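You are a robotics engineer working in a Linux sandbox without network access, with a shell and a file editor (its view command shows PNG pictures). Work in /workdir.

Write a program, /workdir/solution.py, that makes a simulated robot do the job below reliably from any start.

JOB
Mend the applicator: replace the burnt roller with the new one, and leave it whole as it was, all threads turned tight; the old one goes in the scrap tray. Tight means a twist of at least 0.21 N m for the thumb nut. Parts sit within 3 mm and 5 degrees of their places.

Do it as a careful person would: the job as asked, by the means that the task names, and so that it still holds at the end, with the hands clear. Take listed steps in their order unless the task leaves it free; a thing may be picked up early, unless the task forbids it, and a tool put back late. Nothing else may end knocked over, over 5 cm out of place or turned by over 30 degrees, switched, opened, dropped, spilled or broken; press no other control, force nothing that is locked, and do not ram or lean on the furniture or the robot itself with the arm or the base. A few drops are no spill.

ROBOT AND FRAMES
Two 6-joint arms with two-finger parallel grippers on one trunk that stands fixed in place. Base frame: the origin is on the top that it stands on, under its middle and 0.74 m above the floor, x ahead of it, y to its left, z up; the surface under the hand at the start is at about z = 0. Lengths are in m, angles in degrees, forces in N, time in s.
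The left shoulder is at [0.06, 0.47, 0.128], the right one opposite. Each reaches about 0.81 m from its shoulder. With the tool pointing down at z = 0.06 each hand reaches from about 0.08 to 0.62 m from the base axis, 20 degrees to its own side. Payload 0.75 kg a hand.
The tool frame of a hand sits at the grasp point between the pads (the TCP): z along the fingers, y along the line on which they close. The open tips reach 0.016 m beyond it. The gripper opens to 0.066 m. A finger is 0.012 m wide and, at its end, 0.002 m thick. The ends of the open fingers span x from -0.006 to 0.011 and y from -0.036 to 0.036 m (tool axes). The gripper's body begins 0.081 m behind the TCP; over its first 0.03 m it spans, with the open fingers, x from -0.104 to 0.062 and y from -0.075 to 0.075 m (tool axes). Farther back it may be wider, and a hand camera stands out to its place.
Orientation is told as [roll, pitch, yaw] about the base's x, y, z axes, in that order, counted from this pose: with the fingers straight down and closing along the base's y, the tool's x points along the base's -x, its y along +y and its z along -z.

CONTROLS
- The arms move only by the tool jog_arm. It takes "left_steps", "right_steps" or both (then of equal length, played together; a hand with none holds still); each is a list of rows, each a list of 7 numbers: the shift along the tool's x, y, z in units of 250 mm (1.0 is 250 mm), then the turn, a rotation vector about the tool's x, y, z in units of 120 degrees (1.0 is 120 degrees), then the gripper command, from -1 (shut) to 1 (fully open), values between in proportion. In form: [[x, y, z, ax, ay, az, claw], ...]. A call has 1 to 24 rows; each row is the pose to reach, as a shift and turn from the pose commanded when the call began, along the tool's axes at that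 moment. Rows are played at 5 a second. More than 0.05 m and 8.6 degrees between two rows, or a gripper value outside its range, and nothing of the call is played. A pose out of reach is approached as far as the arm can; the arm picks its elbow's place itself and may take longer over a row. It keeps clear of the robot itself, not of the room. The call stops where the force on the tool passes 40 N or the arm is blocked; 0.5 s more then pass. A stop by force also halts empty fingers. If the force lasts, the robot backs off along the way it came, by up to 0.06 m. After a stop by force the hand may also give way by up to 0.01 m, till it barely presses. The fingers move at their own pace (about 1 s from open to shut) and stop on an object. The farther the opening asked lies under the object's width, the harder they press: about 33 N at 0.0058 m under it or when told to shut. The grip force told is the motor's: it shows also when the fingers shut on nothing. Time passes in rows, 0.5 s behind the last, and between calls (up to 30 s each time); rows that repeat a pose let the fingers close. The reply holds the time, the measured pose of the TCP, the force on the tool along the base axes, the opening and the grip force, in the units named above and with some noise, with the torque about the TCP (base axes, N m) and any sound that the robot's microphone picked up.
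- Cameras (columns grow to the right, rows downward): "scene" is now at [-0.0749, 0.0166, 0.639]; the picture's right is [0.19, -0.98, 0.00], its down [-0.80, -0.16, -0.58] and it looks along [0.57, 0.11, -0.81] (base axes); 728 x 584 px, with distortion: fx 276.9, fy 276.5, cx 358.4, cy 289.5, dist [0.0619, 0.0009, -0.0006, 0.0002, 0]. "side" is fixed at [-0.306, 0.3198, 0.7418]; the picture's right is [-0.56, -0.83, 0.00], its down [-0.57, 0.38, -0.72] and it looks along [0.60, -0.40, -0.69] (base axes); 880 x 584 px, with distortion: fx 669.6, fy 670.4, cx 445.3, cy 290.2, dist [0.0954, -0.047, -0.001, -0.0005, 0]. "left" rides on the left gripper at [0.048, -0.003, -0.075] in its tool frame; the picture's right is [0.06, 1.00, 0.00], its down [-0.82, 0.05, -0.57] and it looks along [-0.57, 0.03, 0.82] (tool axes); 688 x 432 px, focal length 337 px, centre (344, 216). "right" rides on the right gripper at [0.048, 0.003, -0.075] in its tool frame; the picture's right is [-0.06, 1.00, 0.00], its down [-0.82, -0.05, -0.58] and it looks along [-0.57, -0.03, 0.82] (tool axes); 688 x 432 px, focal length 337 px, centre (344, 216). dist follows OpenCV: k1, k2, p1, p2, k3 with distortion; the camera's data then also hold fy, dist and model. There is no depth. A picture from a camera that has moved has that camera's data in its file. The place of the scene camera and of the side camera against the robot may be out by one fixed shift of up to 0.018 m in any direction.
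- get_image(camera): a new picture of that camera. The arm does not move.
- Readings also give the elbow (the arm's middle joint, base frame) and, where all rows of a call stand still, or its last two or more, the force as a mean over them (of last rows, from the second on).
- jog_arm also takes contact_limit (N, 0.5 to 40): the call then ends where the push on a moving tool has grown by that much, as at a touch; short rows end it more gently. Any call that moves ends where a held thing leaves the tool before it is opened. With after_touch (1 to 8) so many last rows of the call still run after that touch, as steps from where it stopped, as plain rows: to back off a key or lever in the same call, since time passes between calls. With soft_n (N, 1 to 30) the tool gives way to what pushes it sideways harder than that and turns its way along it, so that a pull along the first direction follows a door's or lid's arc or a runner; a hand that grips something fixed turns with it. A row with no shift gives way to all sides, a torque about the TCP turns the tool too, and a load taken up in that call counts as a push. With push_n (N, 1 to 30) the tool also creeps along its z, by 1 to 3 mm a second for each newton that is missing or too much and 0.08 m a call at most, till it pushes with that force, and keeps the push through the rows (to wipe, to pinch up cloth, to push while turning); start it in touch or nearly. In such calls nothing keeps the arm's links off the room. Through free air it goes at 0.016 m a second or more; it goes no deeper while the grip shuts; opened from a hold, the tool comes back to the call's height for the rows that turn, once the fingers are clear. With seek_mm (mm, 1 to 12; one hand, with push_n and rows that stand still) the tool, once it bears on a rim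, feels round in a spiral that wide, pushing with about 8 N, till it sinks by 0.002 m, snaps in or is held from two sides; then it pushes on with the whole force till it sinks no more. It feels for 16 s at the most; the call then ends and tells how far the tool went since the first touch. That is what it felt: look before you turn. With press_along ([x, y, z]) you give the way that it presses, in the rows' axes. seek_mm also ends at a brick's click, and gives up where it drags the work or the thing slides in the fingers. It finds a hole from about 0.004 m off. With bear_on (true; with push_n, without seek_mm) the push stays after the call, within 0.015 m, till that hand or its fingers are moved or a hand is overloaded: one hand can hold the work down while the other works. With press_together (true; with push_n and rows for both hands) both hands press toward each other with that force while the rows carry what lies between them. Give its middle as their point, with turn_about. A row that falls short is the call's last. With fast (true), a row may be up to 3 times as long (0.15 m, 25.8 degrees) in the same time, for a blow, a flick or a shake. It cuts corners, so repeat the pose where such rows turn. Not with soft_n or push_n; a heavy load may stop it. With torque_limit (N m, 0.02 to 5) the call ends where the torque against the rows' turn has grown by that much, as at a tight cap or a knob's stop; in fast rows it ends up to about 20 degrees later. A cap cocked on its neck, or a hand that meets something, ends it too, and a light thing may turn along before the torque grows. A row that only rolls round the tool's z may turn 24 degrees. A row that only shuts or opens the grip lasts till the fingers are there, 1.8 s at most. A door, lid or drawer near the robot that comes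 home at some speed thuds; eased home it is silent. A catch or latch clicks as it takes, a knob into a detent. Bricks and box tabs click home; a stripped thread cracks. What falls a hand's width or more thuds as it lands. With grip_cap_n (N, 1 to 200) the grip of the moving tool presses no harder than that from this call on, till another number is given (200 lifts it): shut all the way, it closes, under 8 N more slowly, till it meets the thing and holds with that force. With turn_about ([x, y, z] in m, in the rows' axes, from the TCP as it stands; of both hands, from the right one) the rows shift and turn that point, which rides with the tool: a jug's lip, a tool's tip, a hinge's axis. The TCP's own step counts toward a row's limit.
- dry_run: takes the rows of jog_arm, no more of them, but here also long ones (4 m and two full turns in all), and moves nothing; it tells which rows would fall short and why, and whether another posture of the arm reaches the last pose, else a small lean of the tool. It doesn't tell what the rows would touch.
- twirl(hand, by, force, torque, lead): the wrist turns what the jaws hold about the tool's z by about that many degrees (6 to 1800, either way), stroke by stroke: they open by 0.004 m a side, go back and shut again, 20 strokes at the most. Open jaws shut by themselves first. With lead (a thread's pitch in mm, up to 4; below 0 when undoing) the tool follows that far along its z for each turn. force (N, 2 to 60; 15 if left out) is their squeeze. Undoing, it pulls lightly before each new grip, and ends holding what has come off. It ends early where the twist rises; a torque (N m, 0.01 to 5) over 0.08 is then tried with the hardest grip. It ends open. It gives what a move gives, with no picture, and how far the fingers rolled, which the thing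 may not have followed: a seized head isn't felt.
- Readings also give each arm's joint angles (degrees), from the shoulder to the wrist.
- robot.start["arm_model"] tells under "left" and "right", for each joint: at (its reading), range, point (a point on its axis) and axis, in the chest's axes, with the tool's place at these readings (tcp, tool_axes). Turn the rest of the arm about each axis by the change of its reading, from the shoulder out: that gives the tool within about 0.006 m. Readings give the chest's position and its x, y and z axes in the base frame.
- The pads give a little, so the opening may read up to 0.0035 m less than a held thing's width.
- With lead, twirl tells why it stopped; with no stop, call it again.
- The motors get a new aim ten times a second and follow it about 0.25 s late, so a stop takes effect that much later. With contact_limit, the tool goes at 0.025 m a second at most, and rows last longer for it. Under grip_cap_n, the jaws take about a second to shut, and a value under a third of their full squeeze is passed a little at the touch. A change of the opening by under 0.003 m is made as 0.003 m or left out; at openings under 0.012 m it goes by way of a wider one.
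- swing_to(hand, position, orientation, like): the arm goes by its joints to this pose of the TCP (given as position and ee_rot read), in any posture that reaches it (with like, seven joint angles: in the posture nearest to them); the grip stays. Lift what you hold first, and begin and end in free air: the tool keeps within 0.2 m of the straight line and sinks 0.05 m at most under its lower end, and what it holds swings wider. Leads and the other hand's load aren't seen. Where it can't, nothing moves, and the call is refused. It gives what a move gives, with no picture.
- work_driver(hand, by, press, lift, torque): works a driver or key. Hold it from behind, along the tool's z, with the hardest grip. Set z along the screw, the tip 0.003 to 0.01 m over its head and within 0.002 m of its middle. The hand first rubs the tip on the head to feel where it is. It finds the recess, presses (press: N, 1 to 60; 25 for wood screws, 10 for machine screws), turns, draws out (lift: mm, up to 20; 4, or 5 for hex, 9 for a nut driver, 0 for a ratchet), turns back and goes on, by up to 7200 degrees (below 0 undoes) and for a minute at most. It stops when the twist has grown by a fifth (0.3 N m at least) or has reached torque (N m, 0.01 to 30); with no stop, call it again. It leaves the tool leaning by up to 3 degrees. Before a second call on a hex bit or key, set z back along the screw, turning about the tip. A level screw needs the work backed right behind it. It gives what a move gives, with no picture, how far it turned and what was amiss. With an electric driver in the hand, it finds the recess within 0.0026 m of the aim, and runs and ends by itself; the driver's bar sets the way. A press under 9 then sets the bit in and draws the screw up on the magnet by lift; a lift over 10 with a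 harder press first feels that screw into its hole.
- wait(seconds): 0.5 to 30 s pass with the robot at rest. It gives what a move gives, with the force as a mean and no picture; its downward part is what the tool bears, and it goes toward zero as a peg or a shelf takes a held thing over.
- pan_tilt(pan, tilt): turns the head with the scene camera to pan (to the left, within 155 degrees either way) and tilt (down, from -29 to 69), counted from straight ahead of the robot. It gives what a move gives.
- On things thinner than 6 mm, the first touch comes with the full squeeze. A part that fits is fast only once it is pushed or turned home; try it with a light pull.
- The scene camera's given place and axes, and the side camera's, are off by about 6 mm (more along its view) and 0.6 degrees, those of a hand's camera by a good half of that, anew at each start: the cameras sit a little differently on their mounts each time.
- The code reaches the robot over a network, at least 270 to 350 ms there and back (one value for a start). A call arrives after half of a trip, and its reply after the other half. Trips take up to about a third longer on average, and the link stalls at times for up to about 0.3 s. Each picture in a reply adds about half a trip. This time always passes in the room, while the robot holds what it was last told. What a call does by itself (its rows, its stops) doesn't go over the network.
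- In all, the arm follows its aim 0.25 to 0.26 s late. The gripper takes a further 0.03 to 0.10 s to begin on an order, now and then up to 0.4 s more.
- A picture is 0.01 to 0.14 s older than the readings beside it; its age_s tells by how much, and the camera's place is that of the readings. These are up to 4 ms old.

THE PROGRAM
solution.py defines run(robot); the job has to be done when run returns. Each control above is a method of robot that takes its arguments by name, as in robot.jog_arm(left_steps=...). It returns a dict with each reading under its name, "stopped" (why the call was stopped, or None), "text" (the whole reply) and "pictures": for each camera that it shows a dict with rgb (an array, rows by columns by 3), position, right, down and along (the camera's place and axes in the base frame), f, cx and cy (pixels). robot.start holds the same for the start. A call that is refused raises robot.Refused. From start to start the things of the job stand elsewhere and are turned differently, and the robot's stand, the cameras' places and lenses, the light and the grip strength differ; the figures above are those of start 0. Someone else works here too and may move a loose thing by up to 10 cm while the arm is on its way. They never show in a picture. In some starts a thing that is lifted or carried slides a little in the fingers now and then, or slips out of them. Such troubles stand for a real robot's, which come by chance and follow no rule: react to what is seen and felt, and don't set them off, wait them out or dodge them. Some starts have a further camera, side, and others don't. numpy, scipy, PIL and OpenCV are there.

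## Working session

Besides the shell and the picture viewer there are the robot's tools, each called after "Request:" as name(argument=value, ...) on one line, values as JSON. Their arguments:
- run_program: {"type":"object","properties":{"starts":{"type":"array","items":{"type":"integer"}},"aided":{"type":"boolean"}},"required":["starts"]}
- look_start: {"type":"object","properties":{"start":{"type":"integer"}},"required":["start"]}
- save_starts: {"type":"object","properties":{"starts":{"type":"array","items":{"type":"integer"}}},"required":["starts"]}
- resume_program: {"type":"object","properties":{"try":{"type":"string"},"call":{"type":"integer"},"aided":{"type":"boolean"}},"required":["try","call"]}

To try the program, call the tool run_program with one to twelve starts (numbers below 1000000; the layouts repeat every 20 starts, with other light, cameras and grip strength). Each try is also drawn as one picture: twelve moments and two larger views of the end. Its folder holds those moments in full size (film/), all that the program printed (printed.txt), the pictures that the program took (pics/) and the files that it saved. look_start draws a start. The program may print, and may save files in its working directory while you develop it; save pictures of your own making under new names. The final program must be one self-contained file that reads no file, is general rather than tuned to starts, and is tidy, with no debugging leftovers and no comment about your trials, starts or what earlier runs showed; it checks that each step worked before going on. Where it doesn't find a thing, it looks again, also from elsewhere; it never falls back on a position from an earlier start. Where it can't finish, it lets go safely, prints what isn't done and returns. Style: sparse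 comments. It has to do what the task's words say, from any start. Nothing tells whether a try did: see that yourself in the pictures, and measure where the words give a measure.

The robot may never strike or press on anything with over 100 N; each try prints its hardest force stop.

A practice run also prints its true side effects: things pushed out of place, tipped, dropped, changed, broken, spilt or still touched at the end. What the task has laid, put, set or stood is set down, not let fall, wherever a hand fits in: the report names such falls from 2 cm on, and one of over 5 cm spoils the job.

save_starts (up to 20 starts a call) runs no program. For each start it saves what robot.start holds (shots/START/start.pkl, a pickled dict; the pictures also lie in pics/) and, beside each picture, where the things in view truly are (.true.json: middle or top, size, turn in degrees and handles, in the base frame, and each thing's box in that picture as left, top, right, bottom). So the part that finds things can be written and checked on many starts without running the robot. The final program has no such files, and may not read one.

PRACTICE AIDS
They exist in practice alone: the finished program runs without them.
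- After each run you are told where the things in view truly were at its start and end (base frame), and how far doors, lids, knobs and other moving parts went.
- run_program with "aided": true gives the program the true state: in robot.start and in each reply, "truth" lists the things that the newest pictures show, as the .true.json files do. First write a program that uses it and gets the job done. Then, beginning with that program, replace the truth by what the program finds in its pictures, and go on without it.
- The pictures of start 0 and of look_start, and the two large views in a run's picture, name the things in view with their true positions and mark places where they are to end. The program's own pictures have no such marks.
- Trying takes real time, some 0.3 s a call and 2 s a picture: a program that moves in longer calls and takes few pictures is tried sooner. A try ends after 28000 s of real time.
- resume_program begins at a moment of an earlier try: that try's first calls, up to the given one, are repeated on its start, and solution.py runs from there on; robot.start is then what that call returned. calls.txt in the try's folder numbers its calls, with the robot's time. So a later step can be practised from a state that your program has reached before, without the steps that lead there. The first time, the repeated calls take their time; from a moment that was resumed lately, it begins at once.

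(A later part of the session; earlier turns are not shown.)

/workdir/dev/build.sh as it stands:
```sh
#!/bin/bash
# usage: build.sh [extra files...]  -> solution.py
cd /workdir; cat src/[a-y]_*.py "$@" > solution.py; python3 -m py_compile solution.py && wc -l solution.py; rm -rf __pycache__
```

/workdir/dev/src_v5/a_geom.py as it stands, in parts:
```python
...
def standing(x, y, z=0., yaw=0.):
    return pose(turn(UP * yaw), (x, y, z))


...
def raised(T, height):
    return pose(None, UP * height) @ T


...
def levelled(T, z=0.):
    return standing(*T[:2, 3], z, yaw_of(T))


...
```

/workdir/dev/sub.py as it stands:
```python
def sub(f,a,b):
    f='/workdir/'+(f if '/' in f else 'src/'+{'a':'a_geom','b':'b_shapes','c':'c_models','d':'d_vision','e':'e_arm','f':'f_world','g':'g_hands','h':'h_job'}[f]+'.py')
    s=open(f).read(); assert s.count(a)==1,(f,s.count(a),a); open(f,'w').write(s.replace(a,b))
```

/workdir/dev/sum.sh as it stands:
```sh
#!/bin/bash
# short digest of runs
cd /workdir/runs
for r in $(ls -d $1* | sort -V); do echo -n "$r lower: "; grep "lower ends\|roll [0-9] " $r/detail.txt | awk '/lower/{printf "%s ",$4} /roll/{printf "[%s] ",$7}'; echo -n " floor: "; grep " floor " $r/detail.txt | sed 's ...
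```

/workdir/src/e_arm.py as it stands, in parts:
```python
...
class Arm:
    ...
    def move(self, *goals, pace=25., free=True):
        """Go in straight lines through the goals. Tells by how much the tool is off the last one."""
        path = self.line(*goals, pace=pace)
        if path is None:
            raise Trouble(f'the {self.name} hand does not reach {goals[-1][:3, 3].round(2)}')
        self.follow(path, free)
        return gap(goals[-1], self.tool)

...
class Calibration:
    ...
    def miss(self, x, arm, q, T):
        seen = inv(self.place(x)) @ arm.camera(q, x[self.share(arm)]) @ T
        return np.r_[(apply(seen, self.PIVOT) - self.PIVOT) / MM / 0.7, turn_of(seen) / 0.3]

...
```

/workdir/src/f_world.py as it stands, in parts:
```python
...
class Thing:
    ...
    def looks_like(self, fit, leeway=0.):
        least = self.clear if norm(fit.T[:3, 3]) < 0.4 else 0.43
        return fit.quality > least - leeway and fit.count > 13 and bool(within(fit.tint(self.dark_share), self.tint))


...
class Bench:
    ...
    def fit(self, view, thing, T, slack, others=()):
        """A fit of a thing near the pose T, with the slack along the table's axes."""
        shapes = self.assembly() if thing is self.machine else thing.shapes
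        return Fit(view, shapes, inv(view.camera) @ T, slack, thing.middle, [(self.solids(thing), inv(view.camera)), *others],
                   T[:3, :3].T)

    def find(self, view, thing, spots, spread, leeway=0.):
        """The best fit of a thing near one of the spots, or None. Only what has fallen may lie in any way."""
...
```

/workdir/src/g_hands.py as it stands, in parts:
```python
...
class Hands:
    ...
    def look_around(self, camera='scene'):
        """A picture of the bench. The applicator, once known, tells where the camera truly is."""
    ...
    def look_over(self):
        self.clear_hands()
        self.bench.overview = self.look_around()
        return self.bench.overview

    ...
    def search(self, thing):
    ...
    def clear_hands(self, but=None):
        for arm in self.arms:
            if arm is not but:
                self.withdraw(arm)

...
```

Request:
run_program(starts=[100014,100015,100016,100017,100018,100019,100023,100025], aided=true)

```text
start 100014: the program ran to its end; ended at 638 s after 328 calls; force stops 0; side effects: none; picture: runs/031_start100014/film.png
truly, at the start (base frame, m): new roller middle [0.259, -0.234, 0.026], turned -48.0 degrees; bearing bridge middle [0.28, -0.075, 0.093], turned -90.0 degrees; thumb nut middle [0.28, -0.086, 0.109], turned -90.0 degrees; burnt roller middle [0.28, -0.04, 0.06], turned -90.0 degrees; scrap tray top [0.287, 0.258, 0.004], turned -87.0 degrees; applicator leaflet middle [0.484, 0.01, 0.133], turned -84.0 degrees; scrap tray middle [0.287, 0.258, 0.015], turned -87.0 degrees
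truly, at the end (base frame, m): new roller middle [0.28, -0.04, 0.06], turned -2.0 degrees; bearing bridge middle [0.28, -0.075, 0.093], turned -90.0 degrees; thumb nut middle [0.28, -0.086, 0.109], turned 13.0 degrees; burnt roller middle [0.287, 0.255, 0.03], turned -42.0 degrees; scrap tray top [0.287, 0.257, 0.004], turned -87.0 degrees; scrap tray middle [0.287, 0.257, 0.015], turned -87.0 degrees

calls 328 pictures 47 cpu 30 time 637.3 MB 378 sys 1

start 100015: the program ran to its end; ended at 781 s after 380 calls; force stops 0; side effects: none; picture: runs/031_start100015/film.png
truly, at the start (base frame, m): new roller middle [0.133, -0.158, 0.026], turned 156.0 degrees; bearing bridge middle [0.33, -0.025, 0.093], turned -90.0 degrees; thumb nut middle [0.33, -0.036, 0.109], turned -90.0 degrees; burnt roller middle [0.33, 0.01, 0.06], turned -90.0 degrees; scrap tray top [0.387, 0.28, 0.004], turned -101.0 degrees; scrap tray middle [0.387, 0.28, 0.015], turned -101.0 degrees; applicator leaflet middle [0.601, 0.14, 0.133], turned -86.0 degrees
truly, at the end (base frame, m): new roller middle [0.33, 0.01, 0.06], turned 129.0 degrees; bearing bridge middle [0.33, -0.025, 0.093], turned -90.0 degrees; thumb nut middle [0.33, -0.036, 0.109], turned 41.0 degrees; burnt roller middle [0.394, 0.279, 0.03], turned -41.0 degrees; scrap tray top [0.388, 0.28, 0.004], turned -101.0 degrees; scrap tray middle [0.388, 0.28, 0.015], turned -101.0 degrees
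!! #88 Trouble in take: the fingers do not get down beside the thumb nut
calls 380 pictures 50 cpu 34 time 780.2 MB 382 sys 1

start 100016: the program ran to its end; ended at 661 s after 342 calls; force stops 0; side effects: none; picture: runs/031_start100016/film.png
truly, at the start (base frame, m): new roller middle [0.411, -0.178, 0.026], turned -147.0 degrees; bearing bridge middle [0.33, -0.025, 0.093], turned -90.0 degrees; thumb nut middle [0.33, -0.036, 0.109], turned -90.0 degrees; burnt roller middle [0.33, 0.01, 0.06], turned -90.0 degrees; scrap tray top [0.194, 0.188, 0.004], turned -101.0 degrees; scrap tray middle [0.194, 0.188, 0.015], turned -101.0 degrees; applicator leaflet middle [0.612, 0.072, 0.133], turned -104.0 degrees
truly, at the end (base frame, m): new roller middle [0.33, 0.01, 0.06], turned -120.0 degrees; bearing bridge middle [0.33, -0.025, 0.093], turned -90.0 degrees; thumb nut middle [0.33, -0.036, 0.109], turned 173.0 degrees; burnt roller middle [0.193, 0.185, 0.03], turned -56.0 degrees; scrap tray top [0.194, 0.187, 0.004], turned -101.0 degrees; scrap tray middle [0.194, 0.187, 0.015], turned -101.0 degrees

calls 342 pictures 49 cpu 30 time 660.1 MB 378 sys 1

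start 100017: the program ran to its end; ended at 693 s after 353 calls; force stops 0; side effects: none; picture: runs/031_start100017/film.png
truly, at the start (base frame, m): new roller middle [0.403, 0.047, 0.026], turned 18.0 degrees; bearing bridge middle [0.28, -0.025, 0.093], turned -90.0 degrees; thumb nut middle [0.28, -0.036, 0.109], turned -90.0 degrees; burnt roller middle [0.28, 0.01, 0.06], turned -90.0 degrees; scrap tray top [0.356, 0.294, 0.004], turned -88.0 degrees; scrap tray middle [0.356, 0.294, 0.015], turned -88.0 degrees; applicator leaflet middle [0.59, -0.011, 0.133], turned -88.0 degrees
truly, at the end (base frame, m): new roller middle [0.28, 0.01, 0.06], turned -12.0 degrees; bearing bridge middle [0.28, -0.025, 0.093], turned -90.0 degrees; thumb nut middle [0.28, -0.036, 0.109], turned 7.0 degrees; burnt roller middle [0.361, 0.289, 0.03], turned -43.0 degrees; scrap tray top [0.357, 0.294, 0.004], turned -88.0 degrees; scrap tray middle [0.357, 0.294, 0.015], turned -88.0 degrees

calls 353 pictures 47 cpu 31 time 692.4 MB 379 sys 1

start 100018: the program ran to its end; ended at 634 s after 325 calls; force stops 0; side effects: none; picture: runs/031_start100018/film.png
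truly, at the start (base frame, m): new roller middle [0.317, -0.299, 0.026], turned 35.0 degrees; bearing bridge middle [0.28, -0.075, 0.093], turned -90.0 degrees; thumb nut middle [0.28, -0.086, 0.109], turned -90.0 degrees; burnt roller middle [0.28, -0.04, 0.06], turned -90.0 degrees; scrap tray top [0.309, 0.255, 0.004], turned -122.0 degrees; scrap tray middle [0.309, 0.255, 0.015], turned -122.0 degrees; applicator leaflet middle [0.56, 0.031, 0.133], turned -106.0 degrees
truly, at the end (base frame, m): new roller middle [0.28, -0.04, 0.06], turned 79.0 degrees; bearing bridge middle [0.28, -0.075, 0.093], turned -90.0 degrees; thumb nut middle [0.28, -0.086, 0.109], turned 12.0 degrees; burnt roller middle [0.312, 0.253, 0.03], turned -63.0 degrees; scrap tray top [0.309, 0.255, 0.004], turned -123.0 degrees; scrap tray middle [0.309, 0.255, 0.015], turned -123.0 degrees

calls 325 pictures 47 cpu 30 time 633.7 MB 379 sys 1

start 100019: the program ran to its end; ended at 639 s after 324 calls; force stops 0; side effects: none; picture: runs/031_start100019/film.png
truly, at the start (base frame, m): new roller middle [0.313, -0.234, 0.026], turned -136.0 degrees; bearing bridge middle [0.28, -0.075, 0.093], turned -90.0 degrees; thumb nut middle [0.28, -0.086, 0.109], turned -90.0 degrees; burnt roller middle [0.28, -0.04, 0.06], turned -90.0 degrees; scrap tray top [0.256, 0.21, 0.004], turned -87.0 degrees; scrap tray middle [0.256, 0.21, 0.015], turned -87.0 degrees; applicator leaflet middle [0.585, 0.003, 0.133], turned -100.0 degrees
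truly, at the end (base frame, m): new roller middle [0.28, -0.04, 0.06], turned -105.0 degrees; bearing bridge middle [0.28, -0.075, 0.093], turned -90.0 degrees; thumb nut middle [0.28, -0.086, 0.109], turned 7.0 degrees; burnt roller middle [0.258, 0.207, 0.03], turned -42.0 degrees; scrap tray top [0.256, 0.21, 0.004], turned -88.0 degrees; scrap tray middle [0.256, 0.21, 0.015], turned -88.0 degrees

calls 324 pictures 47 cpu 31 time 638.7 MB 380 sys 1

start 100023: the program ran to its end; ended at 657 s after 330 calls; force stops 0; side effects: none; picture: runs/031_start100023/film.png
truly, at the start (base frame, m): new roller middle [0.298, -0.224, 0.026], turned -58.0 degrees; bearing bridge middle [0.18, -0.075, 0.093], turned -90.0 degrees; thumb nut middle [0.18, -0.086, 0.109], turned -90.0 degrees; burnt roller middle [0.18, -0.04, 0.06], turned -90.0 degrees; scrap tray top [0.228, 0.222, 0.004], turned -122.0 degrees; applicator leaflet middle [0.472, -0.036, 0.133], turned -92.0 degrees; scrap tray middle [0.228, 0.222, 0.015], turned -122.0 degrees
truly, at the end (base frame, m): new roller middle [0.18, -0.04, 0.06], turned -15.0 degrees; bearing bridge middle [0.18, -0.075, 0.093], turned -90.0 degrees; thumb nut middle [0.18, -0.086, 0.109], turned -169.0 degrees; burnt roller middle [0.23, 0.217, 0.03], turned -62.0 degrees; scrap tray top [0.228, 0.222, 0.004], turned -122.0 degrees; scrap tray middle [0.228, 0.222, 0.015], turned -122.0 degrees; applicator leaflet middle [0.472, -0.036, 0.133], turned -92.0 degrees

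calls 330 pictures 48 cpu 30 time 656.5 MB 376 sys 1

start 100025: the program ran to its end; ended at 701 s after 360 calls; force stops 0; side effects: none; picture: runs/031_start100025/film.png
truly, at the start (base frame, m): new roller middle [0.223, -0.028, 0.026], turned 75.0 degrees; bearing bridge middle [0.33, 0.025, 0.093], turned -90.0 degrees; thumb nut middle [0.33, 0.014, 0.109], turned -90.0 degrees; burnt roller middle [0.33, 0.06, 0.06], turned -90.0 degrees; scrap tray top [0.327, 0.338, 0.004], turned -75.0 degrees; scrap tray middle [0.327, 0.338, 0.015], turned -75.0 degrees; applicator leaflet middle [0.623, 0.088, 0.133], turned -82.0 degrees
truly, at the end (base frame, m): new roller middle [0.33, 0.06, 0.06], turned 73.0 degrees; bearing bridge middle [0.33, 0.025, 0.093], turned -90.0 degrees; thumb nut middle [0.33, 0.014, 0.109], turned 159.0 degrees; burnt roller middle [0.329, 0.338, 0.03], turned 1.0 degrees; scrap tray top [0.327, 0.338, 0.004], turned -75.0 degrees; scrap tray middle [0.327, 0.338, 0.015], turned -75.0 degrees

calls 360 pictures 52 cpu 40 time 700.5 MB 408 sys 1
```

```bash
cd /workdir; dev/sum.sh 03; for r in runs/03*; do echo $r; grep "find new\|look_for\|spot new" $r/detail.txt | cut -c1-130 | awk '{printf "%s ", ($1=="==")?"|":$5" "$6} END{print ""}'; done
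```

```text
030_start100002 lower: 0.7 2.0 1.1 0.4 25.3 -0.4 1.7 [0.04] [0.34] [0.40]  floor: 57:0.98 29:0.9) 48:0.97 
030_start100003 lower: 1.8 -0.8 1.4 -1.0 22.0 -1.7 -0.9 [0.01] [0.20] [0.30] [0.31] [0.34] [0.36]  floor: 64:0.98 30:0.96 51:0.98 
030_start100008 lower: -1.1 0.1 1.2 0.2 0.9 0.4 [0.04] [0.22] [0.33] [0.38]  floor: 58:0.98 30:0.93 51:0.98 
030_start100009 lower: 0.7 0.3 1.6 0.5 26.7 -0.1 -0.3 [-0.03] [0.27] [0.30] [0.38]  floor: 52:0.98 28:0.96 43:0.97 
030_start100010 lower: 0.3 -0.4 1.4 62.7 -3.4 -0.4 -0.7 [0.03] [0.37]  floor: 56:0.98 29:0.96 41:0.97 
030_start100011 lower: 0.1 0.0 1.7 4.8 0.4 0.5 -0.8 [0.05] [0.36] [0.32] [0.40]  floor: 56:0.98 28:0.96 44:0.97 
030_start100012 lower: 1.2 0.2 1.0 -0.4 24.7 -0.2 -1.2 [0.05] [0.32] [0.37] [0.48]  floor: 62:0.98 31:0.96 47:0.97 
030_start100013 lower: -0.1 0.0 1.8 -0.8 -0.4 -0.9 [0.04] [0.29] [0.30] [0.39]  floor: 62:0.98 29:0.96 48:0.97 
031_start100014 lower: 0.6 0.5 0.5 -0.2 0.9 -0.4 [0.05] [0.41]  floor: 56:0.98 26:0.92 52:0.98 
031_start100015 lower: -0.1 -0.4 0.6 -0.3 -1.1 -1.5 [0.02] [0.32] [0.51]  floor: 57:0.98 32:0.93 0:0.0) 
031_start100016 lower: 0.7 0.4 2.3 -0.1 -0.1 -0.5 [0.02] [0.28] [0.28] [0.22] [0.10] [0.14] [0.19] [0.24] [0.35] [0.39]  floor: 58:0.98 29:0.96 36:0.97 
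031_start100017 lower: -0.2 0.3 2.6 0.1 -0.7 -0.8 [0.03] [0.26] [0.39]  floor: 62:0.98 35:0.91 46:0.97 
031_start100018 lower: 0.8 0.6 -0.3 -0.0 0.7 -0.4 [0.06] [0.38] [0.42]  floor: 61:0.98 30:0.96 50:0.98 
031_start100019 lower: 0.6 -0.6 1.1 -0.3 0.1 -0.9 [0.02] [0.33] [0.41]  floor: 56:0.98 28:0.93 51:0.98 
031_start100023 lower: 1.1 -0.7 1.4 -0.5 -0.4 4.2 -1.5 [-0.01] [0.18] [0.21] [0.29] [0.31] [0.32] [0.40]  floor: 56:0.98 29:0.96 53:0.98 
031_start100025 lower: 0.7 0.9 -0.5 2.5 -0.6 -1.6 [0.02] [0.36]  floor: 56:0.98 29:0.93 44:0.97 
runs/030_start100002
q 0.51 | q 0.55 | q 0.59 q 0.62 q 0.61 
runs/030_start100003
q 0.53 | q 0.57 | q 0.59 q 0.49 q 0.52 
runs/030_start100008
q 0.52 | q 0.63 | q 0.49 q 0.53 q 0.48 
runs/030_start100009
q 0.62 | q 0.56 | q 0.53 q 0.55 q 0.56 
runs/030_start100010
q 0.52 | q 0.44 | none  q 0.66 | q 0.41 | q 0.55 q 0.52 q 0.53 
runs/030_start100011
q 0.54 | q 0.62 | none  none  q 0.50 | q 0.55 | q 0.56 | q 0.48 q 0.48 
runs/030_start100012
q 0.59 | q 0.69 | q 0.55 q 0.59 q 0.56 
runs/030_start100013
q 0.63 | q 0.56 | q 0.49 q 0.47 q 0.49 | | | 
runs/031_start100014
q 0.59 | q 0.60 | q 0.55 q 0.52 q 0.48 
runs/031_start100015
q 0.59 | q 0.49 | q 0.48 q 0.48 q 0.49 
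runs/031_start100016
none  none  q 0.50 | q 0.52 | q 0.60 q 0.58 q 0.61 
runs/031_start100017
q 0.56 | q 0.52 | q 0.54 q 0.52 q 0.52 
runs/031_start100018
q 0.56 | q 0.57 | q 0.59 q 0.53 q 0.54 
runs/031_start100019
q 0.47 | q 0.44 | q 0.51 q 0.38 q 0.39 
runs/031_start100023
q 0.45 | q 0.61 | q 0.59 q 0.51 q 0.51 
runs/031_start100025
q 0.68 | q 0.62 | q 0.52 q 0.63 q 0.61 | | | 
```

```bash
cd /workdir && grep -B10 -A8 -m1 "#88 Trouble" runs/031_start100015/detail.txt | cut -c1-200; grep -B8 -A12 "floor (0" runs/031_start100015/detail.txt | cut -c1-200; grep -A22 "inspect" runs/030_start100013/detail.txt | cut -c1-200;  for r in 030_start100010 030_start100011; do grep "find new\|look_for" runs/$r/detail.txt | cut -c1-200; done
```

```text
   #81 right to [321.6 -33.9 167.2 | yaw 129.0 lean 0.0] miss [ 0.1  0.8  3.9  0.4 -0.1  0.1] F [-1.8, -3.0, -6.6] w 50.5
  #82 sight right q 0.63 n 412 x [-0.1  0.4 -0.3  0.1 -0.1  0.2] [320.8 12.5 -0.2 | yaw 1.5 lean 0.1] [-0.   0.4 -0.2  0.1 -0.1  0.1]
  #82 on_pins thumb nut q 0.69 n 97 x [-0.3  0.   8.1  0.1 -0.  -0. ] [321.6 -33.6 106.8 | yaw 1.5 lean 0.2] [-1.85 -0.06 -0.18] true [0.33, -0.036] z [0.107, 0.127] yaw 4.0 tilt 0
== #82 t=200 park thumb nut
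  plan thumb nut ('right', 'tilt 0', '[321.9 -33.7 126.7 | yaw -88.5 lean 0.1]', '[230.0 -210.0 20.0 | yaw -120.0 lean 0.0]')
== #82 t=200 take right thumb nut
   #85 right to [321.8 -33.8 176.7 | yaw -88.5 lean 0.1] miss [ 0.5 -0.5 -3.2 -0.3 -0.  -0.4] F [-5.5, -9.9, -3.9] w 50.5
  #86 sight right q 0.66 n 619 x [ 0.2  0.7 -1.   0.5  0.  -0. ] [321.9 12.4 -0.8 | yaw 1.7 lean 0.4] [ 0.1  0.9 -0.8  0.4  0.  -0. ]
   #87 right to [323.3 -34.4 160.9 | yaw -88.3 lean 0.4] miss [ 0.  -0.5 -1.3 -0.1  0.2  0. ] F [12.2, 21.4, 5.4] w 50.5
   #88 right to [323.3 -34.4 137.9 | yaw -88.3 lean 0.4] miss [-0.7 -1.7 -5.3 -0.3  0.2 -0.2] F [3.6, 5.7, 5.5] w 50.5
!! #88 Trouble in take: the fingers do not get down beside the thumb nut
Setback: the fingers do not get down beside the thumb nut.
== #88 t=215 recover 
   #89 right to [322.6 -36.1 182.7 | yaw -88.4 lean 0.3] miss [-0.4 -0.1 -0.6 -0.  -0.1  0.1] F [-10.9, -19.3, -7.8] w 50.5
== #89 t=218 unscrew 
   #92 right to [323.3 -34.3 165.9 | yaw 128.9 lean 0.0] miss [-0.2  0.5 -2.1 -0.  -0.1  0.4] F [1.1, 0.9, 4.1] w 50.5
  #93 sight right q 0.61 n 423 x [ 0.3 -0.6  0.3  0.  -0.1  0. ] [322.1 10.9 0.3 | yaw 1.8 lean 0.1] [ 0.3 -0.4  0.3  0.  -0.1  0. ]
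  #93 on_pins thumb nut q 0.69 n 100 x [-0.2  0.   8.2  0.1  0.   0. ] [323.1 -35.1 107.4 | yaw 1.8 lean 0.1] [-1.89 -0.06 -0.18] true [0.33, -0.036] z [0.107, 0.127] yaw 4.0 tilt 0
   #94 right to [323.3 -35.1 139.3 | yaw 128.8 lean 0.0] miss [-0.1  0.4  2.8 -0.1  0.1  0. ] F [11.4, 17.9, 4.3] w 50.5
   #169 left to [327.2 7.8 154.9 | yaw 105.7 lean 10.0] miss [ 0.3 -0.4 -6.   0.7  0.3 -0.1] F [1.1, -0.6, -10.2] w 34.6
  #170 hold burnt roller q 0.77 n 250 x [ 0.5 -0.  -0.8 -0.  -0.9  0. ]  in tool [ 7.7 -0.  35.1] [-0.158 -0.002 -0.987] true [0.33, 0.01] z [0.113, 0.165] yaw -90.0 tilt 0 is [326.7 9.2 113.0 | yaw -
   #171 left to [364.4 289.4 180.0 | yaw 149.3 lean 0.0] miss [-0.3 -0.2 -3.3  0.3  0.7 -0. ] F [11.5, -8.4, -2.1] w 34.6
  #172 hold burnt roller q 0.76 n 249 x [ 0.  -0.  -0.1  0.  -0.1 -0. ]  in tool [ 7.7 -0.1 35.1] [-0.156 -0.002 -0.988] true [0.364, 0.292] z [0.137, 0.196] yaw -47.0 tilt 10 is [357.0 293.2 141.8 | 
  #172 spot scrap tray q 0.87 n 107 x [ 7.  -0.3  2.9 -0.5 -2.1  1.5] [388.6 278.9 2.1 | yaw 80.0 lean 2.2] [-1.21  0.72 -0.03] true [0.387, 0.28] z [0.0, 0.03] yaw -101.0 tilt 0
== #172 t=387 set_down left
   #173 left to [390.6 278.1 104.8 | yaw 154.9 lean 9.0] miss [-2.2  0.4 -0.5 -0.1  0.2 -0.1] F [-1.2, -1.5, 2.0] w 34.6
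  #174 hold burnt roller q 0.79 n 249 x [-0.1 -0.   0.1  0.  -0.1 -0. ]  in tool [ 7.6 -0.1 35.1] [-0.155 -0.002 -0.988] true [0.39, 0.28] z [0.067, 0.119] yaw -41.0 tilt 0 is [386.4 279.2 68.5 | yaw 
  #174 floor (0, np.float64(0.0))
   #175 left to [390.6 278.1 59.9 | yaw 154.8 lean 8.9] miss [-0.4 -0.2 -0.8 -0.2  0.2  0. ] F [0.2, -0.8, 2.2] w 34.6
   #176 left to [390.6 278.1 47.9 | yaw 154.8 lean 8.9] miss [ 1.4  1.  -1.7  0.2 -0.1  0.1] F [1.1, 0.2, 1.9] w 34.6
   #177 left to [390.6 278.1 45.9 | yaw 154.8 lean 8.9] miss [ 1.5  0.1  0.4 -0.  -0.3 -0.2] F [8.8, -5.3, -3.6] w 34.6
   #178 left to [390.6 278.1 43.9 | yaw 154.8 lean 8.9] miss [ 1.5 -0.2 -0.6 -0.1 -0.2 -0.2] F [1.0, -1.6, 2.4] w 34.6
   #179 left to [390.6 278.1 41.9 | yaw 154.8 lean 8.9] miss [ 1.4 -0.1 -0.3 -0.1 -0.2 -0.2] F [0.9, -1.1, 2.2] w 34.6
   #180 left to [390.6 278.1 39.9 | yaw 154.8 lean 8.9] miss [ 2.  -0.4  0.7 -0.1 -0.4 -0.2] F [0.8, -0.4, 6.6] w 34.6
   #181 left to [390.6 278.1 37.9 | yaw 154.8 lean 8.9] miss [ 2.4 -0.6  2.6 -0.2 -0.5 -0.2] F [0.6, -0.7, 10.3] w 34.6
  #181 lower ends 0.6 above
== #181 t=401 let_go left
   #183 left to [393.6 278.1 91.2 | yaw 154.7 lean 9.5] miss [ 2.  -0.1  3.7 -0.  -0.5  0.1] F [-0.6, 0.3, -7.2] w 55.7
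  #184 spot burnt roller q 0.61 n 200 x [ 2.5 -0.7  1.8 -0.3 -0.2 -0. ] [391.3 278.1 5.8 | yaw -25.0 lean 0.3] [-0.91  0.27  0.18] true [0.394, 0.279] z [0.004, 0.056] yaw -41.0 tilt 0
== #184 t=405 mount new roller
== #315 t=625 inspect 
   #316 right to [149.9 -280.1 260.0 | yaw -135.0 lean 0.0] miss [-0.2  1.3 -0.6 -0.3  0.1 -0.1] F [5.1, 7.6, 4.9] w 50.0
== #317 t=628 search scrap tray
  #318 news []
== #318 t=628 look_for scrap tray
   #320 left to [353.2 257.4 190.0 | yaw 144.1 lean 0.0] miss [ 0.1 -0.2 -2.6  0.7 -0.1 -0. ] F [-9.6, 5.7, -3.0] w 65.5
  #321 find scrap tray q 0.82 n 112 x [ 3.2 -0.9 -1.7 -0.   0.   4.6] [367.6 245.4 -1.7 | yaw 112.6 lean 0.0] [368. 245.  -2.] true [0.356, 0.253] z [0.0, 0.03] yaw -67.0 tilt 0
== #321 t=635 search burnt roller
   #322 left to [149.9 279.9 260.0 | yaw 135.0 lean 0.0] miss [ 1.   1.1 -2.8  0.5  0.5  0.1] F [5.0, -7.5, 5.1] w 65.5
  #323 news [[358.0, 220.0, 20.0], [239.0, 378.0, 20.0], [285.0, -297.0, 20.0], [170.0, -235.0, 20.0], [34.0, -143.0, 20.0]]
== #323 t=642 look_for burnt roller
   #325 left to [342.6 232.6 190.0 | yaw 140.0 lean 0.0] miss [ 0.8 -0.4 -2.9  0.4 -0.  -0.2] F [-9.0, 6.2, -3.1] w 65.5
  #326 find burnt roller q 0.59 n 128 x [-0.9  0.1  2.1 -0.1  0.  -0. ] [368.7 244.4 4.1 | yaw -0.0 lean 0.1] [369. 244.  30.] true [0.357, 0.25] z [0.004, 0.056] yaw -37.0 tilt 0
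== #326 t=647 look_for burnt roller
   #328 left to [352.6 256.2 100.0 | yaw 143.9 lean 0.0] miss [-0.3  1.4 -2.   0.4  0.1  0.1] F [1.0, -1.0, 4.5] w 65.5
  #329 find burnt roller q 0.58 n 188 x [-1.8  1.4  3.8 -0.1 -0.1 -0. ] [368.3 245.2 5.8 | yaw -0.0 lean 0.1] [368. 245.  32.] true [0.357, 0.25] z [0.004, 0.056] yaw -37.0 tilt 0
== #329 t=654 leave 
   #330 left to [149.9 279.9 260.0 | yaw 135.0 lean 0.0] miss [-0.5  0.8 -1.   0.   0.3  0.3] F [5.0, -6.8, 4.4] w 65.5
Done.

calls 330 pictures 52 cpu 40 time 660.1 MB 407 sys 1
  #6 find new roller q 0.52 n 59 x [ 0.9  0.6 -0.2 -0.   0.   0. ] [87.9 10.8 -0.2 | yaw 0.0 lean 0.0] [88. 11. 26.] true [0.097, -0.004] z [0.0, 0.052] yaw 153.0 tilt 0
== #6 t=9 look_for new roller
  #15 find new roller q 0.44 n 127 x [-0.1 -1.4 -1.2  0.2  0.1  0. ] [94.0 -4.6 -1.2 | yaw 0.0 lean 0.2] [94. -5. 25.] true [0.097, -0.004] z [0.0, 0.052] yaw 153.0 tilt 0
== #15 t=39 look_for new roller
  #25 find new roller: none
  #27 find new roller q 0.66 n 90 x [-0.7  1.6  0.  -0.  -0.   0. ] [175.5 38.7 0.0 | yaw 0.0 lean 0.0] [175.  39.  26.] true [0.177, 0.041] z [0.0, 0.052] yaw 154.0 tilt 0
== #27 t=69 look_for new roller
  #30 find new roller q 0.41 n 127 x [ 0.6 -1.8  0.2  0.1  0.1  0. ] [174.9 39.8 0.2 | yaw 0.0 lean 0.2] [175.  40.  26.] true [0.177, 0.041] z [0.0, 0.052] yaw 154.0 tilt 0
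== #30 t=75 look_for new roller
  #33 find new roller q 0.55 n 189 x [-0.  -0.2  0.5  0.1  0.   0. ] [175.0 40.6 0.5 | yaw 0.0 lean 0.1] [175.  41.  26.] true [0.177, 0.041] z [0.0, 0.052] yaw 154.0 tilt 0
  #6 find new roller q 0.54 n 53 x [ 2.5 -1.   0.1 -0.   0.   0. ] [329.9 -240.8 0.1 | yaw 0.0 lean 0.0] [ 330. -241.   26.] true [0.349, -0.231] z [0.0, 0.052] yaw -160.0 tilt 0
== #6 t=9 look_for new roller
  #15 find new roller q 0.62 n 122 x [ 0.7  0.6 -1.3 -0.2  0.   0. ] [343.4 -224.1 -1.3 | yaw 0.0 lean 0.2] [ 343. -224.   25.] true [0.349, -0.231] z [0.0, 0.052] yaw -160.0 tilt 0
== #15 t=39 look_for new roller
  #18 find new roller: none
  #20 find new roller: none
  #23 find new roller q 0.50 n 53 x [-0.3  2.2 -0.2 -0.   0.   0. ] [273.5 -246.5 -0.2 | yaw 0.0 lean 0.0] [ 273. -246.   26.] true [0.276, -0.25] z [0.0, 0.052] yaw -160.0 tilt 0
== #23 t=54 look_for new roller
  #26 find new roller q 0.55 n 123 x [ 3.1 -1.2 -2.8 -0.2 -0.   0. ] [272.2 -245.4 -2.8 | yaw 0.0 lean 0.2] [ 272. -245.   23.] true [0.276, -0.25] z [0.0, 0.052] yaw -160.0 tilt 0
== #26 t=58 look_for new roller
  #29 find new roller q 0.56 n 179 x [ 0.9  0.7 -1.7 -0.3  0.   0. ] [271.3 -245.8 -1.7 | yaw 0.0 lean 0.3] [ 271. -246.   24.] true [0.276, -0.25] z [0.0, 0.052] yaw -160.0 tilt 0
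== #149 t=320 look_for burnt roller
```

```bash
cd /workdir/dev && python3 - <<'E'
from sub import sub
sub('g',"""            if (np.abs(arm.move(raised(goal, height), pace=pace, free=False)[:3]) > (7, 7, 5)).any():
""","""            miss = arm.move(raised(goal, height), pace=pace, free=False)
            if miss[2] > 5 or norm(miss[:2]) > 8:
""")
sub('f',"""    def lose(self):
        if self.pose is not None:
            self.last_seen""","""    def seen_at(self, T):
        self.pose = levelled(T)

    def lose(self):
        if self.pose is not None:
            self.last_seen""")
sub('f',"""    def lose(self):
        if self.pose is not None:
            self.aloft""","""    def seen_at(self, T):
        self.pose = T

    def lose(self):
        if self.pose is not None:
            self.aloft""")
sub('g',"""(fit := bench.find(view, thing, spots, spread)):
                    thing.pose = fit.pose""","""(fit := bench.find(view, thing, spots, spread)):
                    thing.seen_at(fit.pose)""")
sub('g',"""        if fit:
            thing.pose = fit.pose""","""        if fit:
            thing.seen_at(fit.pose)""")
sub('g',"""        thing.pose = fit.pose
        return fit""","""        thing.seen_at(fit.pose)
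        return fit""")
sub('h','''        """See that the burnt roller is still in the tray."""
        bench = self.bench
        self.clear_hands()
        self.inspected = True
        if not bench.old.looks_like(bench.fit(self.look_around(), bench.old, bench.old.pose, (10, 10, 3, 1, 1, 5)).search(10)):
            bench.old.lose()
            bench.tray.lose()
''','''        """See that the tray and the burnt roller are still in their places; if in doubt, have them looked for."""
        bench, view = self.bench, self.look_over()
        self.inspected = True
        if not all(thing.looks_like(bench.fit(view, thing, thing.pose, (10, 10, 3, 1, 1, 5)).search(10))
                   for thing in (bench.tray, bench.old)):
            bench.old.lose()
            bench.tray.lose()
''')
sub('h',"levelled(tray.pose, 0.004) @ standing(0, 0, 0, yaw) @ lie","tray.pose @ standing(0, 0, 0.004, yaw) @ lie")
sub('f',"inv(levelled(self.tray.pose))","inv(self.tray.pose)")
E
cd ..; dev/build.sh dev/harness.py
```

```text
1829 solution.py
```

Request:
run_program(starts=[1014,1015,1016,1017,1018,1019,1020,1021], aided=true)

```text
start 1014: the program ran to its end; ended at 869 s after 434 calls; force stops 0; side effects: none; picture: runs/032_start1014/film.png
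truly, at the start (base frame, m): new roller middle [0.259, -0.234, 0.026], turned -48.0 degrees; bearing bridge middle [0.28, -0.075, 0.093], turned -90.0 degrees; thumb nut middle [0.28, -0.086, 0.109], turned -90.0 degrees; burnt roller middle [0.28, -0.04, 0.06], turned -90.0 degrees; scrap tray top [0.287, 0.258, 0.004], turned -87.0 degrees; applicator leaflet middle [0.484, 0.01, 0.133], turned -84.0 degrees; scrap tray middle [0.287, 0.258, 0.015], turned -87.0 degrees
truly, at the end (base frame, m): new roller middle [0.28, -0.04, 0.06], turned -30.0 degrees; bearing bridge middle [0.28, -0.075, 0.093], turned -90.0 degrees; thumb nut middle [0.28, -0.086, 0.109], turned 169.0 degrees; burnt roller middle [0.287, 0.254, 0.021], turned -77.0 degrees; scrap tray top [0.287, 0.258, 0.004], turned -87.0 degrees; scrap tray middle [0.287, 0.258, 0.015], turned -87.0 degrees
drops {('bridge', False): 152, ('thumb nut', True): 45}
DROP #82 thumb nut at [285.3 -84.5 152.8 | yaw -89.7 lean 0.1]
!! #83 Trouble in follow: the thumb nut slipped from the fingers
!! #168 Trouble in follow: the burnt roller slipped from the fingers
DROP #269 bridge at [347.0 -327.0 86.3 | yaw 167.1 lean 0.6]
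!! #270 Trouble in follow: the bridge slipped from the fingers
!! #323 Trouble in spot: the thumb nut is not where it was
calls 434 pictures 77 cpu 70 time 868.9 MB 421 sys 1

start 1015: the program ran to its end; ended at 796 s after 377 calls; force stops 0; side effects: none; picture: runs/032_start1015/film.png
truly, at the start (base frame, m): new roller middle [0.133, -0.158, 0.026], turned 156.0 degrees; bearing bridge middle [0.33, -0.025, 0.093], turned -90.0 degrees; thumb nut middle [0.33, -0.036, 0.109], turned -90.0 degrees; burnt roller middle [0.33, 0.01, 0.06], turned -90.0 degrees; scrap tray top [0.387, 0.28, 0.004], turned -101.0 degrees; scrap tray middle [0.387, 0.28, 0.015], turned -101.0 degrees; applicator leaflet middle [0.601, 0.14, 0.133], turned -86.0 degrees
truly, at the end (base frame, m): new roller middle [0.33, 0.01, 0.06], turned 121.0 degrees; bearing bridge middle [0.33, -0.025, 0.093], turned -90.0 degrees; thumb nut middle [0.33, -0.036, 0.109], turned 157.0 degrees; burnt roller middle [0.389, 0.277, 0.03], turned -70.0 degrees; scrap tray top [0.388, 0.28, 0.004], turned -101.0 degrees; scrap tray middle [0.388, 0.28, 0.015], turned -101.0 degrees
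drops {('thumb nut', True): 129, ('burnt roller', True): 101}
DROP #87 thumb nut at [277.0 -130.6 117.5 | yaw -108.4 lean 0.5]
!! #88 Trouble in follow: the thumb nut slipped from the fingers
DROP #169 burnt roller at [329.2 11.4 154.4 | yaw 104.8 lean 9.5]
!! #170 Trouble in follow: the burnt roller slipped from the fingers
calls 377 pictures 59 cpu 49 time 795.1 MB 412 sys 1

start 1016: the program ran to its end; ended at 1020 s after 484 calls; force stops 0; side effects: none; picture: runs/032_start1016/film.png
truly, at the start (base frame, m): new roller middle [0.411, -0.178, 0.026], turned -147.0 degrees; bearing bridge middle [0.33, -0.025, 0.093], turned -90.0 degrees; thumb nut middle [0.33, -0.036, 0.109], turned -90.0 degrees; burnt roller middle [0.33, 0.01, 0.06], turned -90.0 degrees; scrap tray top [0.194, 0.188, 0.004], turned -101.0 degrees; scrap tray middle [0.194, 0.188, 0.015], turned -101.0 degrees; applicator leaflet middle [0.612, 0.072, 0.133], turned -104.0 degrees
truly, at the end (base frame, m): new roller middle [0.33, 0.01, 0.06], turned 30.0 degrees; bearing bridge middle [0.33, -0.025, 0.093], turned -90.0 degrees; thumb nut middle [0.33, -0.036, 0.109], turned -7.0 degrees; burnt roller middle [0.194, 0.187, 0.022], turned 69.0 degrees; scrap tray top [0.194, 0.188, 0.004], turned -101.0 degrees; scrap tray middle [0.194, 0.188, 0.015], turned -101.0 degrees
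drops {('burnt roller', True): 145, ('new roller', False): 74}
DROP #134 burnt roller at [307.7 42.5 169.3 | yaw 106.8 lean 7.3]
!! #135 Trouble in follow: the burnt roller slipped from the fingers
!! #154 Trouble in spot: the burnt roller is not where it was
DROP #212 new roller at [417.0 -182.8 96.8 | yaw -133.7 lean 10.1]
!! #213 Trouble in follow: the new roller slipped from the fingers
!! #269 Trouble in follow: the new roller slipped from the fingers
calls 484 pictures 86 cpu 87 time 1019.3 MB 430 sys 1

start 1017: the program ran to its end; ended at 868 s after 436 calls; force stops 0; side effects: none; picture: runs/032_start1017/film.png
truly, at the start (base frame, m): new roller middle [0.403, 0.047, 0.026], turned 18.0 degrees; bearing bridge middle [0.28, -0.025, 0.093], turned -90.0 degrees; thumb nut middle [0.28, -0.036, 0.109], turned -90.0 degrees; burnt roller middle [0.28, 0.01, 0.06], turned -90.0 degrees; scrap tray top [0.356, 0.294, 0.004], turned -88.0 degrees; scrap tray middle [0.356, 0.294, 0.015], turned -88.0 degrees; applicator leaflet middle [0.59, -0.011, 0.133], turned -88.0 degrees
truly, at the end (base frame, m): new roller middle [0.28, 0.01, 0.06], turned 26.0 degrees; bearing bridge middle [0.28, -0.025, 0.093], turned -90.0 degrees; thumb nut middle [0.28, -0.036, 0.109], turned -129.0 degrees; burnt roller middle [0.358, 0.29, 0.03], turned -42.0 degrees; scrap tray top [0.357, 0.294, 0.004], turned -88.0 degrees; scrap tray middle [0.357, 0.294, 0.015], turned -88.0 degrees
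drops {('new roller', False): 64, ('thumb nut', False): 197}
DROP #161 new roller at [407.2 47.9 85.9 | yaw 136.1 lean 10.5]
!! #162 Trouble in follow: the new roller slipped from the fingers
!! #232 Trouble in spot: the bridge is not where it was
DROP #290 thumb nut at [241.5 -54.7 144.8 | yaw -83.3 lean 0.4]
!! #291 Trouble in follow: the thumb nut slipped from the fingers
calls 436 pictures 73 cpu 62 time 867.2 MB 419 sys 1

start 1018: the program ran to its end; ended at 1262 s after 615 calls; force stops 0; side effects: none; picture: runs/032_start1018/film.png
truly, at the start (base frame, m): new roller middle [0.317, -0.299, 0.026], turned 35.0 degrees; bearing bridge middle [0.28, -0.075, 0.093], turned -90.0 degrees; thumb nut middle [0.28, -0.086, 0.109], turned -90.0 degrees; burnt roller middle [0.28, -0.04, 0.06], turned -90.0 degrees; scrap tray top [0.309, 0.255, 0.004], turned -122.0 degrees; scrap tray middle [0.309, 0.255, 0.015], turned -122.0 degrees; applicator leaflet middle [0.56, 0.031, 0.133], turned -106.0 degrees
truly, at the end (base frame, m): new roller middle [0.28, -0.04, 0.06], turned 50.0 degrees; bearing bridge middle [0.28, -0.075, 0.093], turned -90.0 degrees; thumb nut middle [0.28, -0.086, 0.109], turned -157.0 degrees; burnt roller middle [0.312, 0.254, 0.03], turned -62.0 degrees; scrap tray top [0.309, 0.255, 0.004], turned -122.0 degrees; scrap tray middle [0.309, 0.255, 0.015], turned -122.0 degrees
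drops {('new roller', False): 87, ('thumb nut', False): 208}
DROP #176 new roller at [360.7 -337.9 154.8 | yaw -164.4 lean 0.4]
!! #177 Trouble in follow: the new roller slipped from the fingers
DROP #283 thumb nut at [254.7 -82.6 154.2 | yaw -88.6 lean 0.5]
!! #284 Trouble in follow: the thumb nut slipped from the fingers
!! #345 Trouble in mount: the thumb nut is not on its seat
!! #392 Trouble in set_down: the left hand does not reach [0.14 0.15 0.03]
!! #490 Trouble in fetch: the thumb nut has to be taken anew
!! #504 Trouble in follow: the thumb nut slipped from the fingers
calls 615 pictures 113 cpu 129 time 1260.9 MB 449 sys 1

start 1019: the program ran to its end; ended at 822 s after 406 calls; force stops 0; side effects: none; picture: runs/032_start1019/film.png
truly, at the start (base frame, m): new roller middle [0.313, -0.234, 0.026], turned -136.0 degrees; bearing bridge middle [0.28, -0.075, 0.093], turned -90.0 degrees; thumb nut middle [0.28, -0.086, 0.109], turned -90.0 degrees; burnt roller middle [0.28, -0.04, 0.06], turned -90.0 degrees; scrap tray top [0.256, 0.21, 0.004], turned -87.0 degrees; scrap tray middle [0.256, 0.21, 0.015], turned -87.0 degrees; applicator leaflet middle [0.585, 0.003, 0.133], turned -100.0 degrees
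truly, at the end (base frame, m): new roller middle [0.28, -0.04, 0.06], turned -31.0 degrees; bearing bridge middle [0.28, -0.075, 0.093], turned -90.0 degrees; thumb nut middle [0.28, -0.086, 0.109], turned -79.0 degrees; burnt roller middle [0.256, 0.208, 0.03], turned -26.0 degrees; scrap tray top [0.256, 0.21, 0.004], turned -87.0 degrees; scrap tray middle [0.256, 0.21, 0.015], turned -87.0 degrees
drops {('thumb nut', True): 120, ('burnt roller', True): 93}
DROP #88 thumb nut at [226.6 -164.3 122.3 | yaw -106.6 lean 0.4]
!! #89 Trouble in follow: the thumb nut slipped from the fingers
DROP #202 burnt roller at [287.2 -40.7 147.6 | yaw 119.8 lean 10.0]
!! #203 Trouble in follow: the burnt roller slipped from the fingers
calls 406 pictures 66 cpu 59 time 821.8 MB 411 sys 1

start 1020: the program ran to its end; ended at 779 s after 401 calls; force stops 0; side effects: none; picture: runs/032_start1020/film.png
truly, at the start (base frame, m): new roller middle [0.334, -0.236, 0.026], turned 151.0 degrees; bearing bridge middle [0.28, -0.075, 0.093], turned -90.0 degrees; thumb nut middle [0.28, -0.086, 0.109], turned -90.0 degrees; burnt roller middle [0.28, -0.04, 0.06], turned -90.0 degrees; scrap tray top [0.153, 0.215, 0.004], turned -104.0 degrees; applicator leaflet middle [0.5, 0.078, 0.133], turned -79.0 degrees; scrap tray middle [0.153, 0.215, 0.015], turned -104.0 degrees
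truly, at the end (base frame, m): new roller middle [0.28, -0.04, 0.06], turned 180.0 degrees; bearing bridge middle [0.28, -0.075, 0.093], turned -90.0 degrees; thumb nut middle [0.28, -0.086, 0.109], turned -123.0 degrees; burnt roller middle [0.151, 0.211, 0.03], turned -73.0 degrees; scrap tray top [0.153, 0.215, 0.004], turned -104.0 degrees; scrap tray middle [0.153, 0.215, 0.015], turned -104.0 degrees; applicator leaflet middle [0.5, 0.078, 0.133], turned -79.0 degrees
drops {('thumb nut', True): 15, ('thumb nut', False): 75}
DROP #86 thumb nut at [282.6 -87.8 144.4 | yaw -89.7 lean 0.5]
!! #87 Trouble in follow: the thumb nut slipped from the fingers
DROP #284 thumb nut at [168.4 -240.8 80.7 | yaw -134.0 lean 0.3]
!! #285 Trouble in follow: the thumb nut slipped from the fingers
calls 401 pictures 58 cpu 42 time 778.8 MB 419 sys 1

start 1021: the program ran to its end; ended at 769 s after 393 calls; force stops 0; side effects: none; picture: runs/032_start1021/film.png
truly, at the start (base frame, m): new roller middle [0.19, -0.222, 0.026], turned 37.0 degrees; bearing bridge middle [0.28, -0.075, 0.093], turned -90.0 degrees; thumb nut middle [0.28, -0.086, 0.109], turned -90.0 degrees; burnt roller middle [0.28, -0.04, 0.06], turned -90.0 degrees; scrap tray top [0.198, 0.196, 0.004], turned -82.0 degrees; applicator leaflet middle [0.455, -0.173, 0.133], turned -93.0 degrees; scrap tray middle [0.198, 0.196, 0.015], turned -82.0 degrees
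truly, at the end (base frame, m): new roller middle [0.28, -0.04, 0.06], turned 46.0 degrees; bearing bridge middle [0.28, -0.075, 0.093], turned -90.0 degrees; thumb nut middle [0.28, -0.086, 0.109], turned -159.0 degrees; burnt roller middle [0.199, 0.194, 0.03], turned -52.0 degrees; scrap tray top [0.198, 0.195, 0.004], turned -82.0 degrees; scrap tray middle [0.198, 0.195, 0.015], turned -82.0 degrees; applicator leaflet middle [0.455, -0.173, 0.133], turned -93.0 degrees
drops {('bridge', False): 70, ('thumb nut', False): 52}
DROP #213 bridge at [77.1 -268.1 80.3 | yaw -120.0 lean 0.4]
!! #214 Trouble in follow: the bridge slipped from the fingers
!! #226 Trouble in park: no hand can move the bridge
DROP #280 thumb nut at [109.3 -144.0 73.0 | yaw -59.6 lean 0.6]
!! #281 Trouble in follow: the thumb nut slipped from the fingers
calls 393 pictures 63 cpu 58 time 768.8 MB 411 sys 1
```

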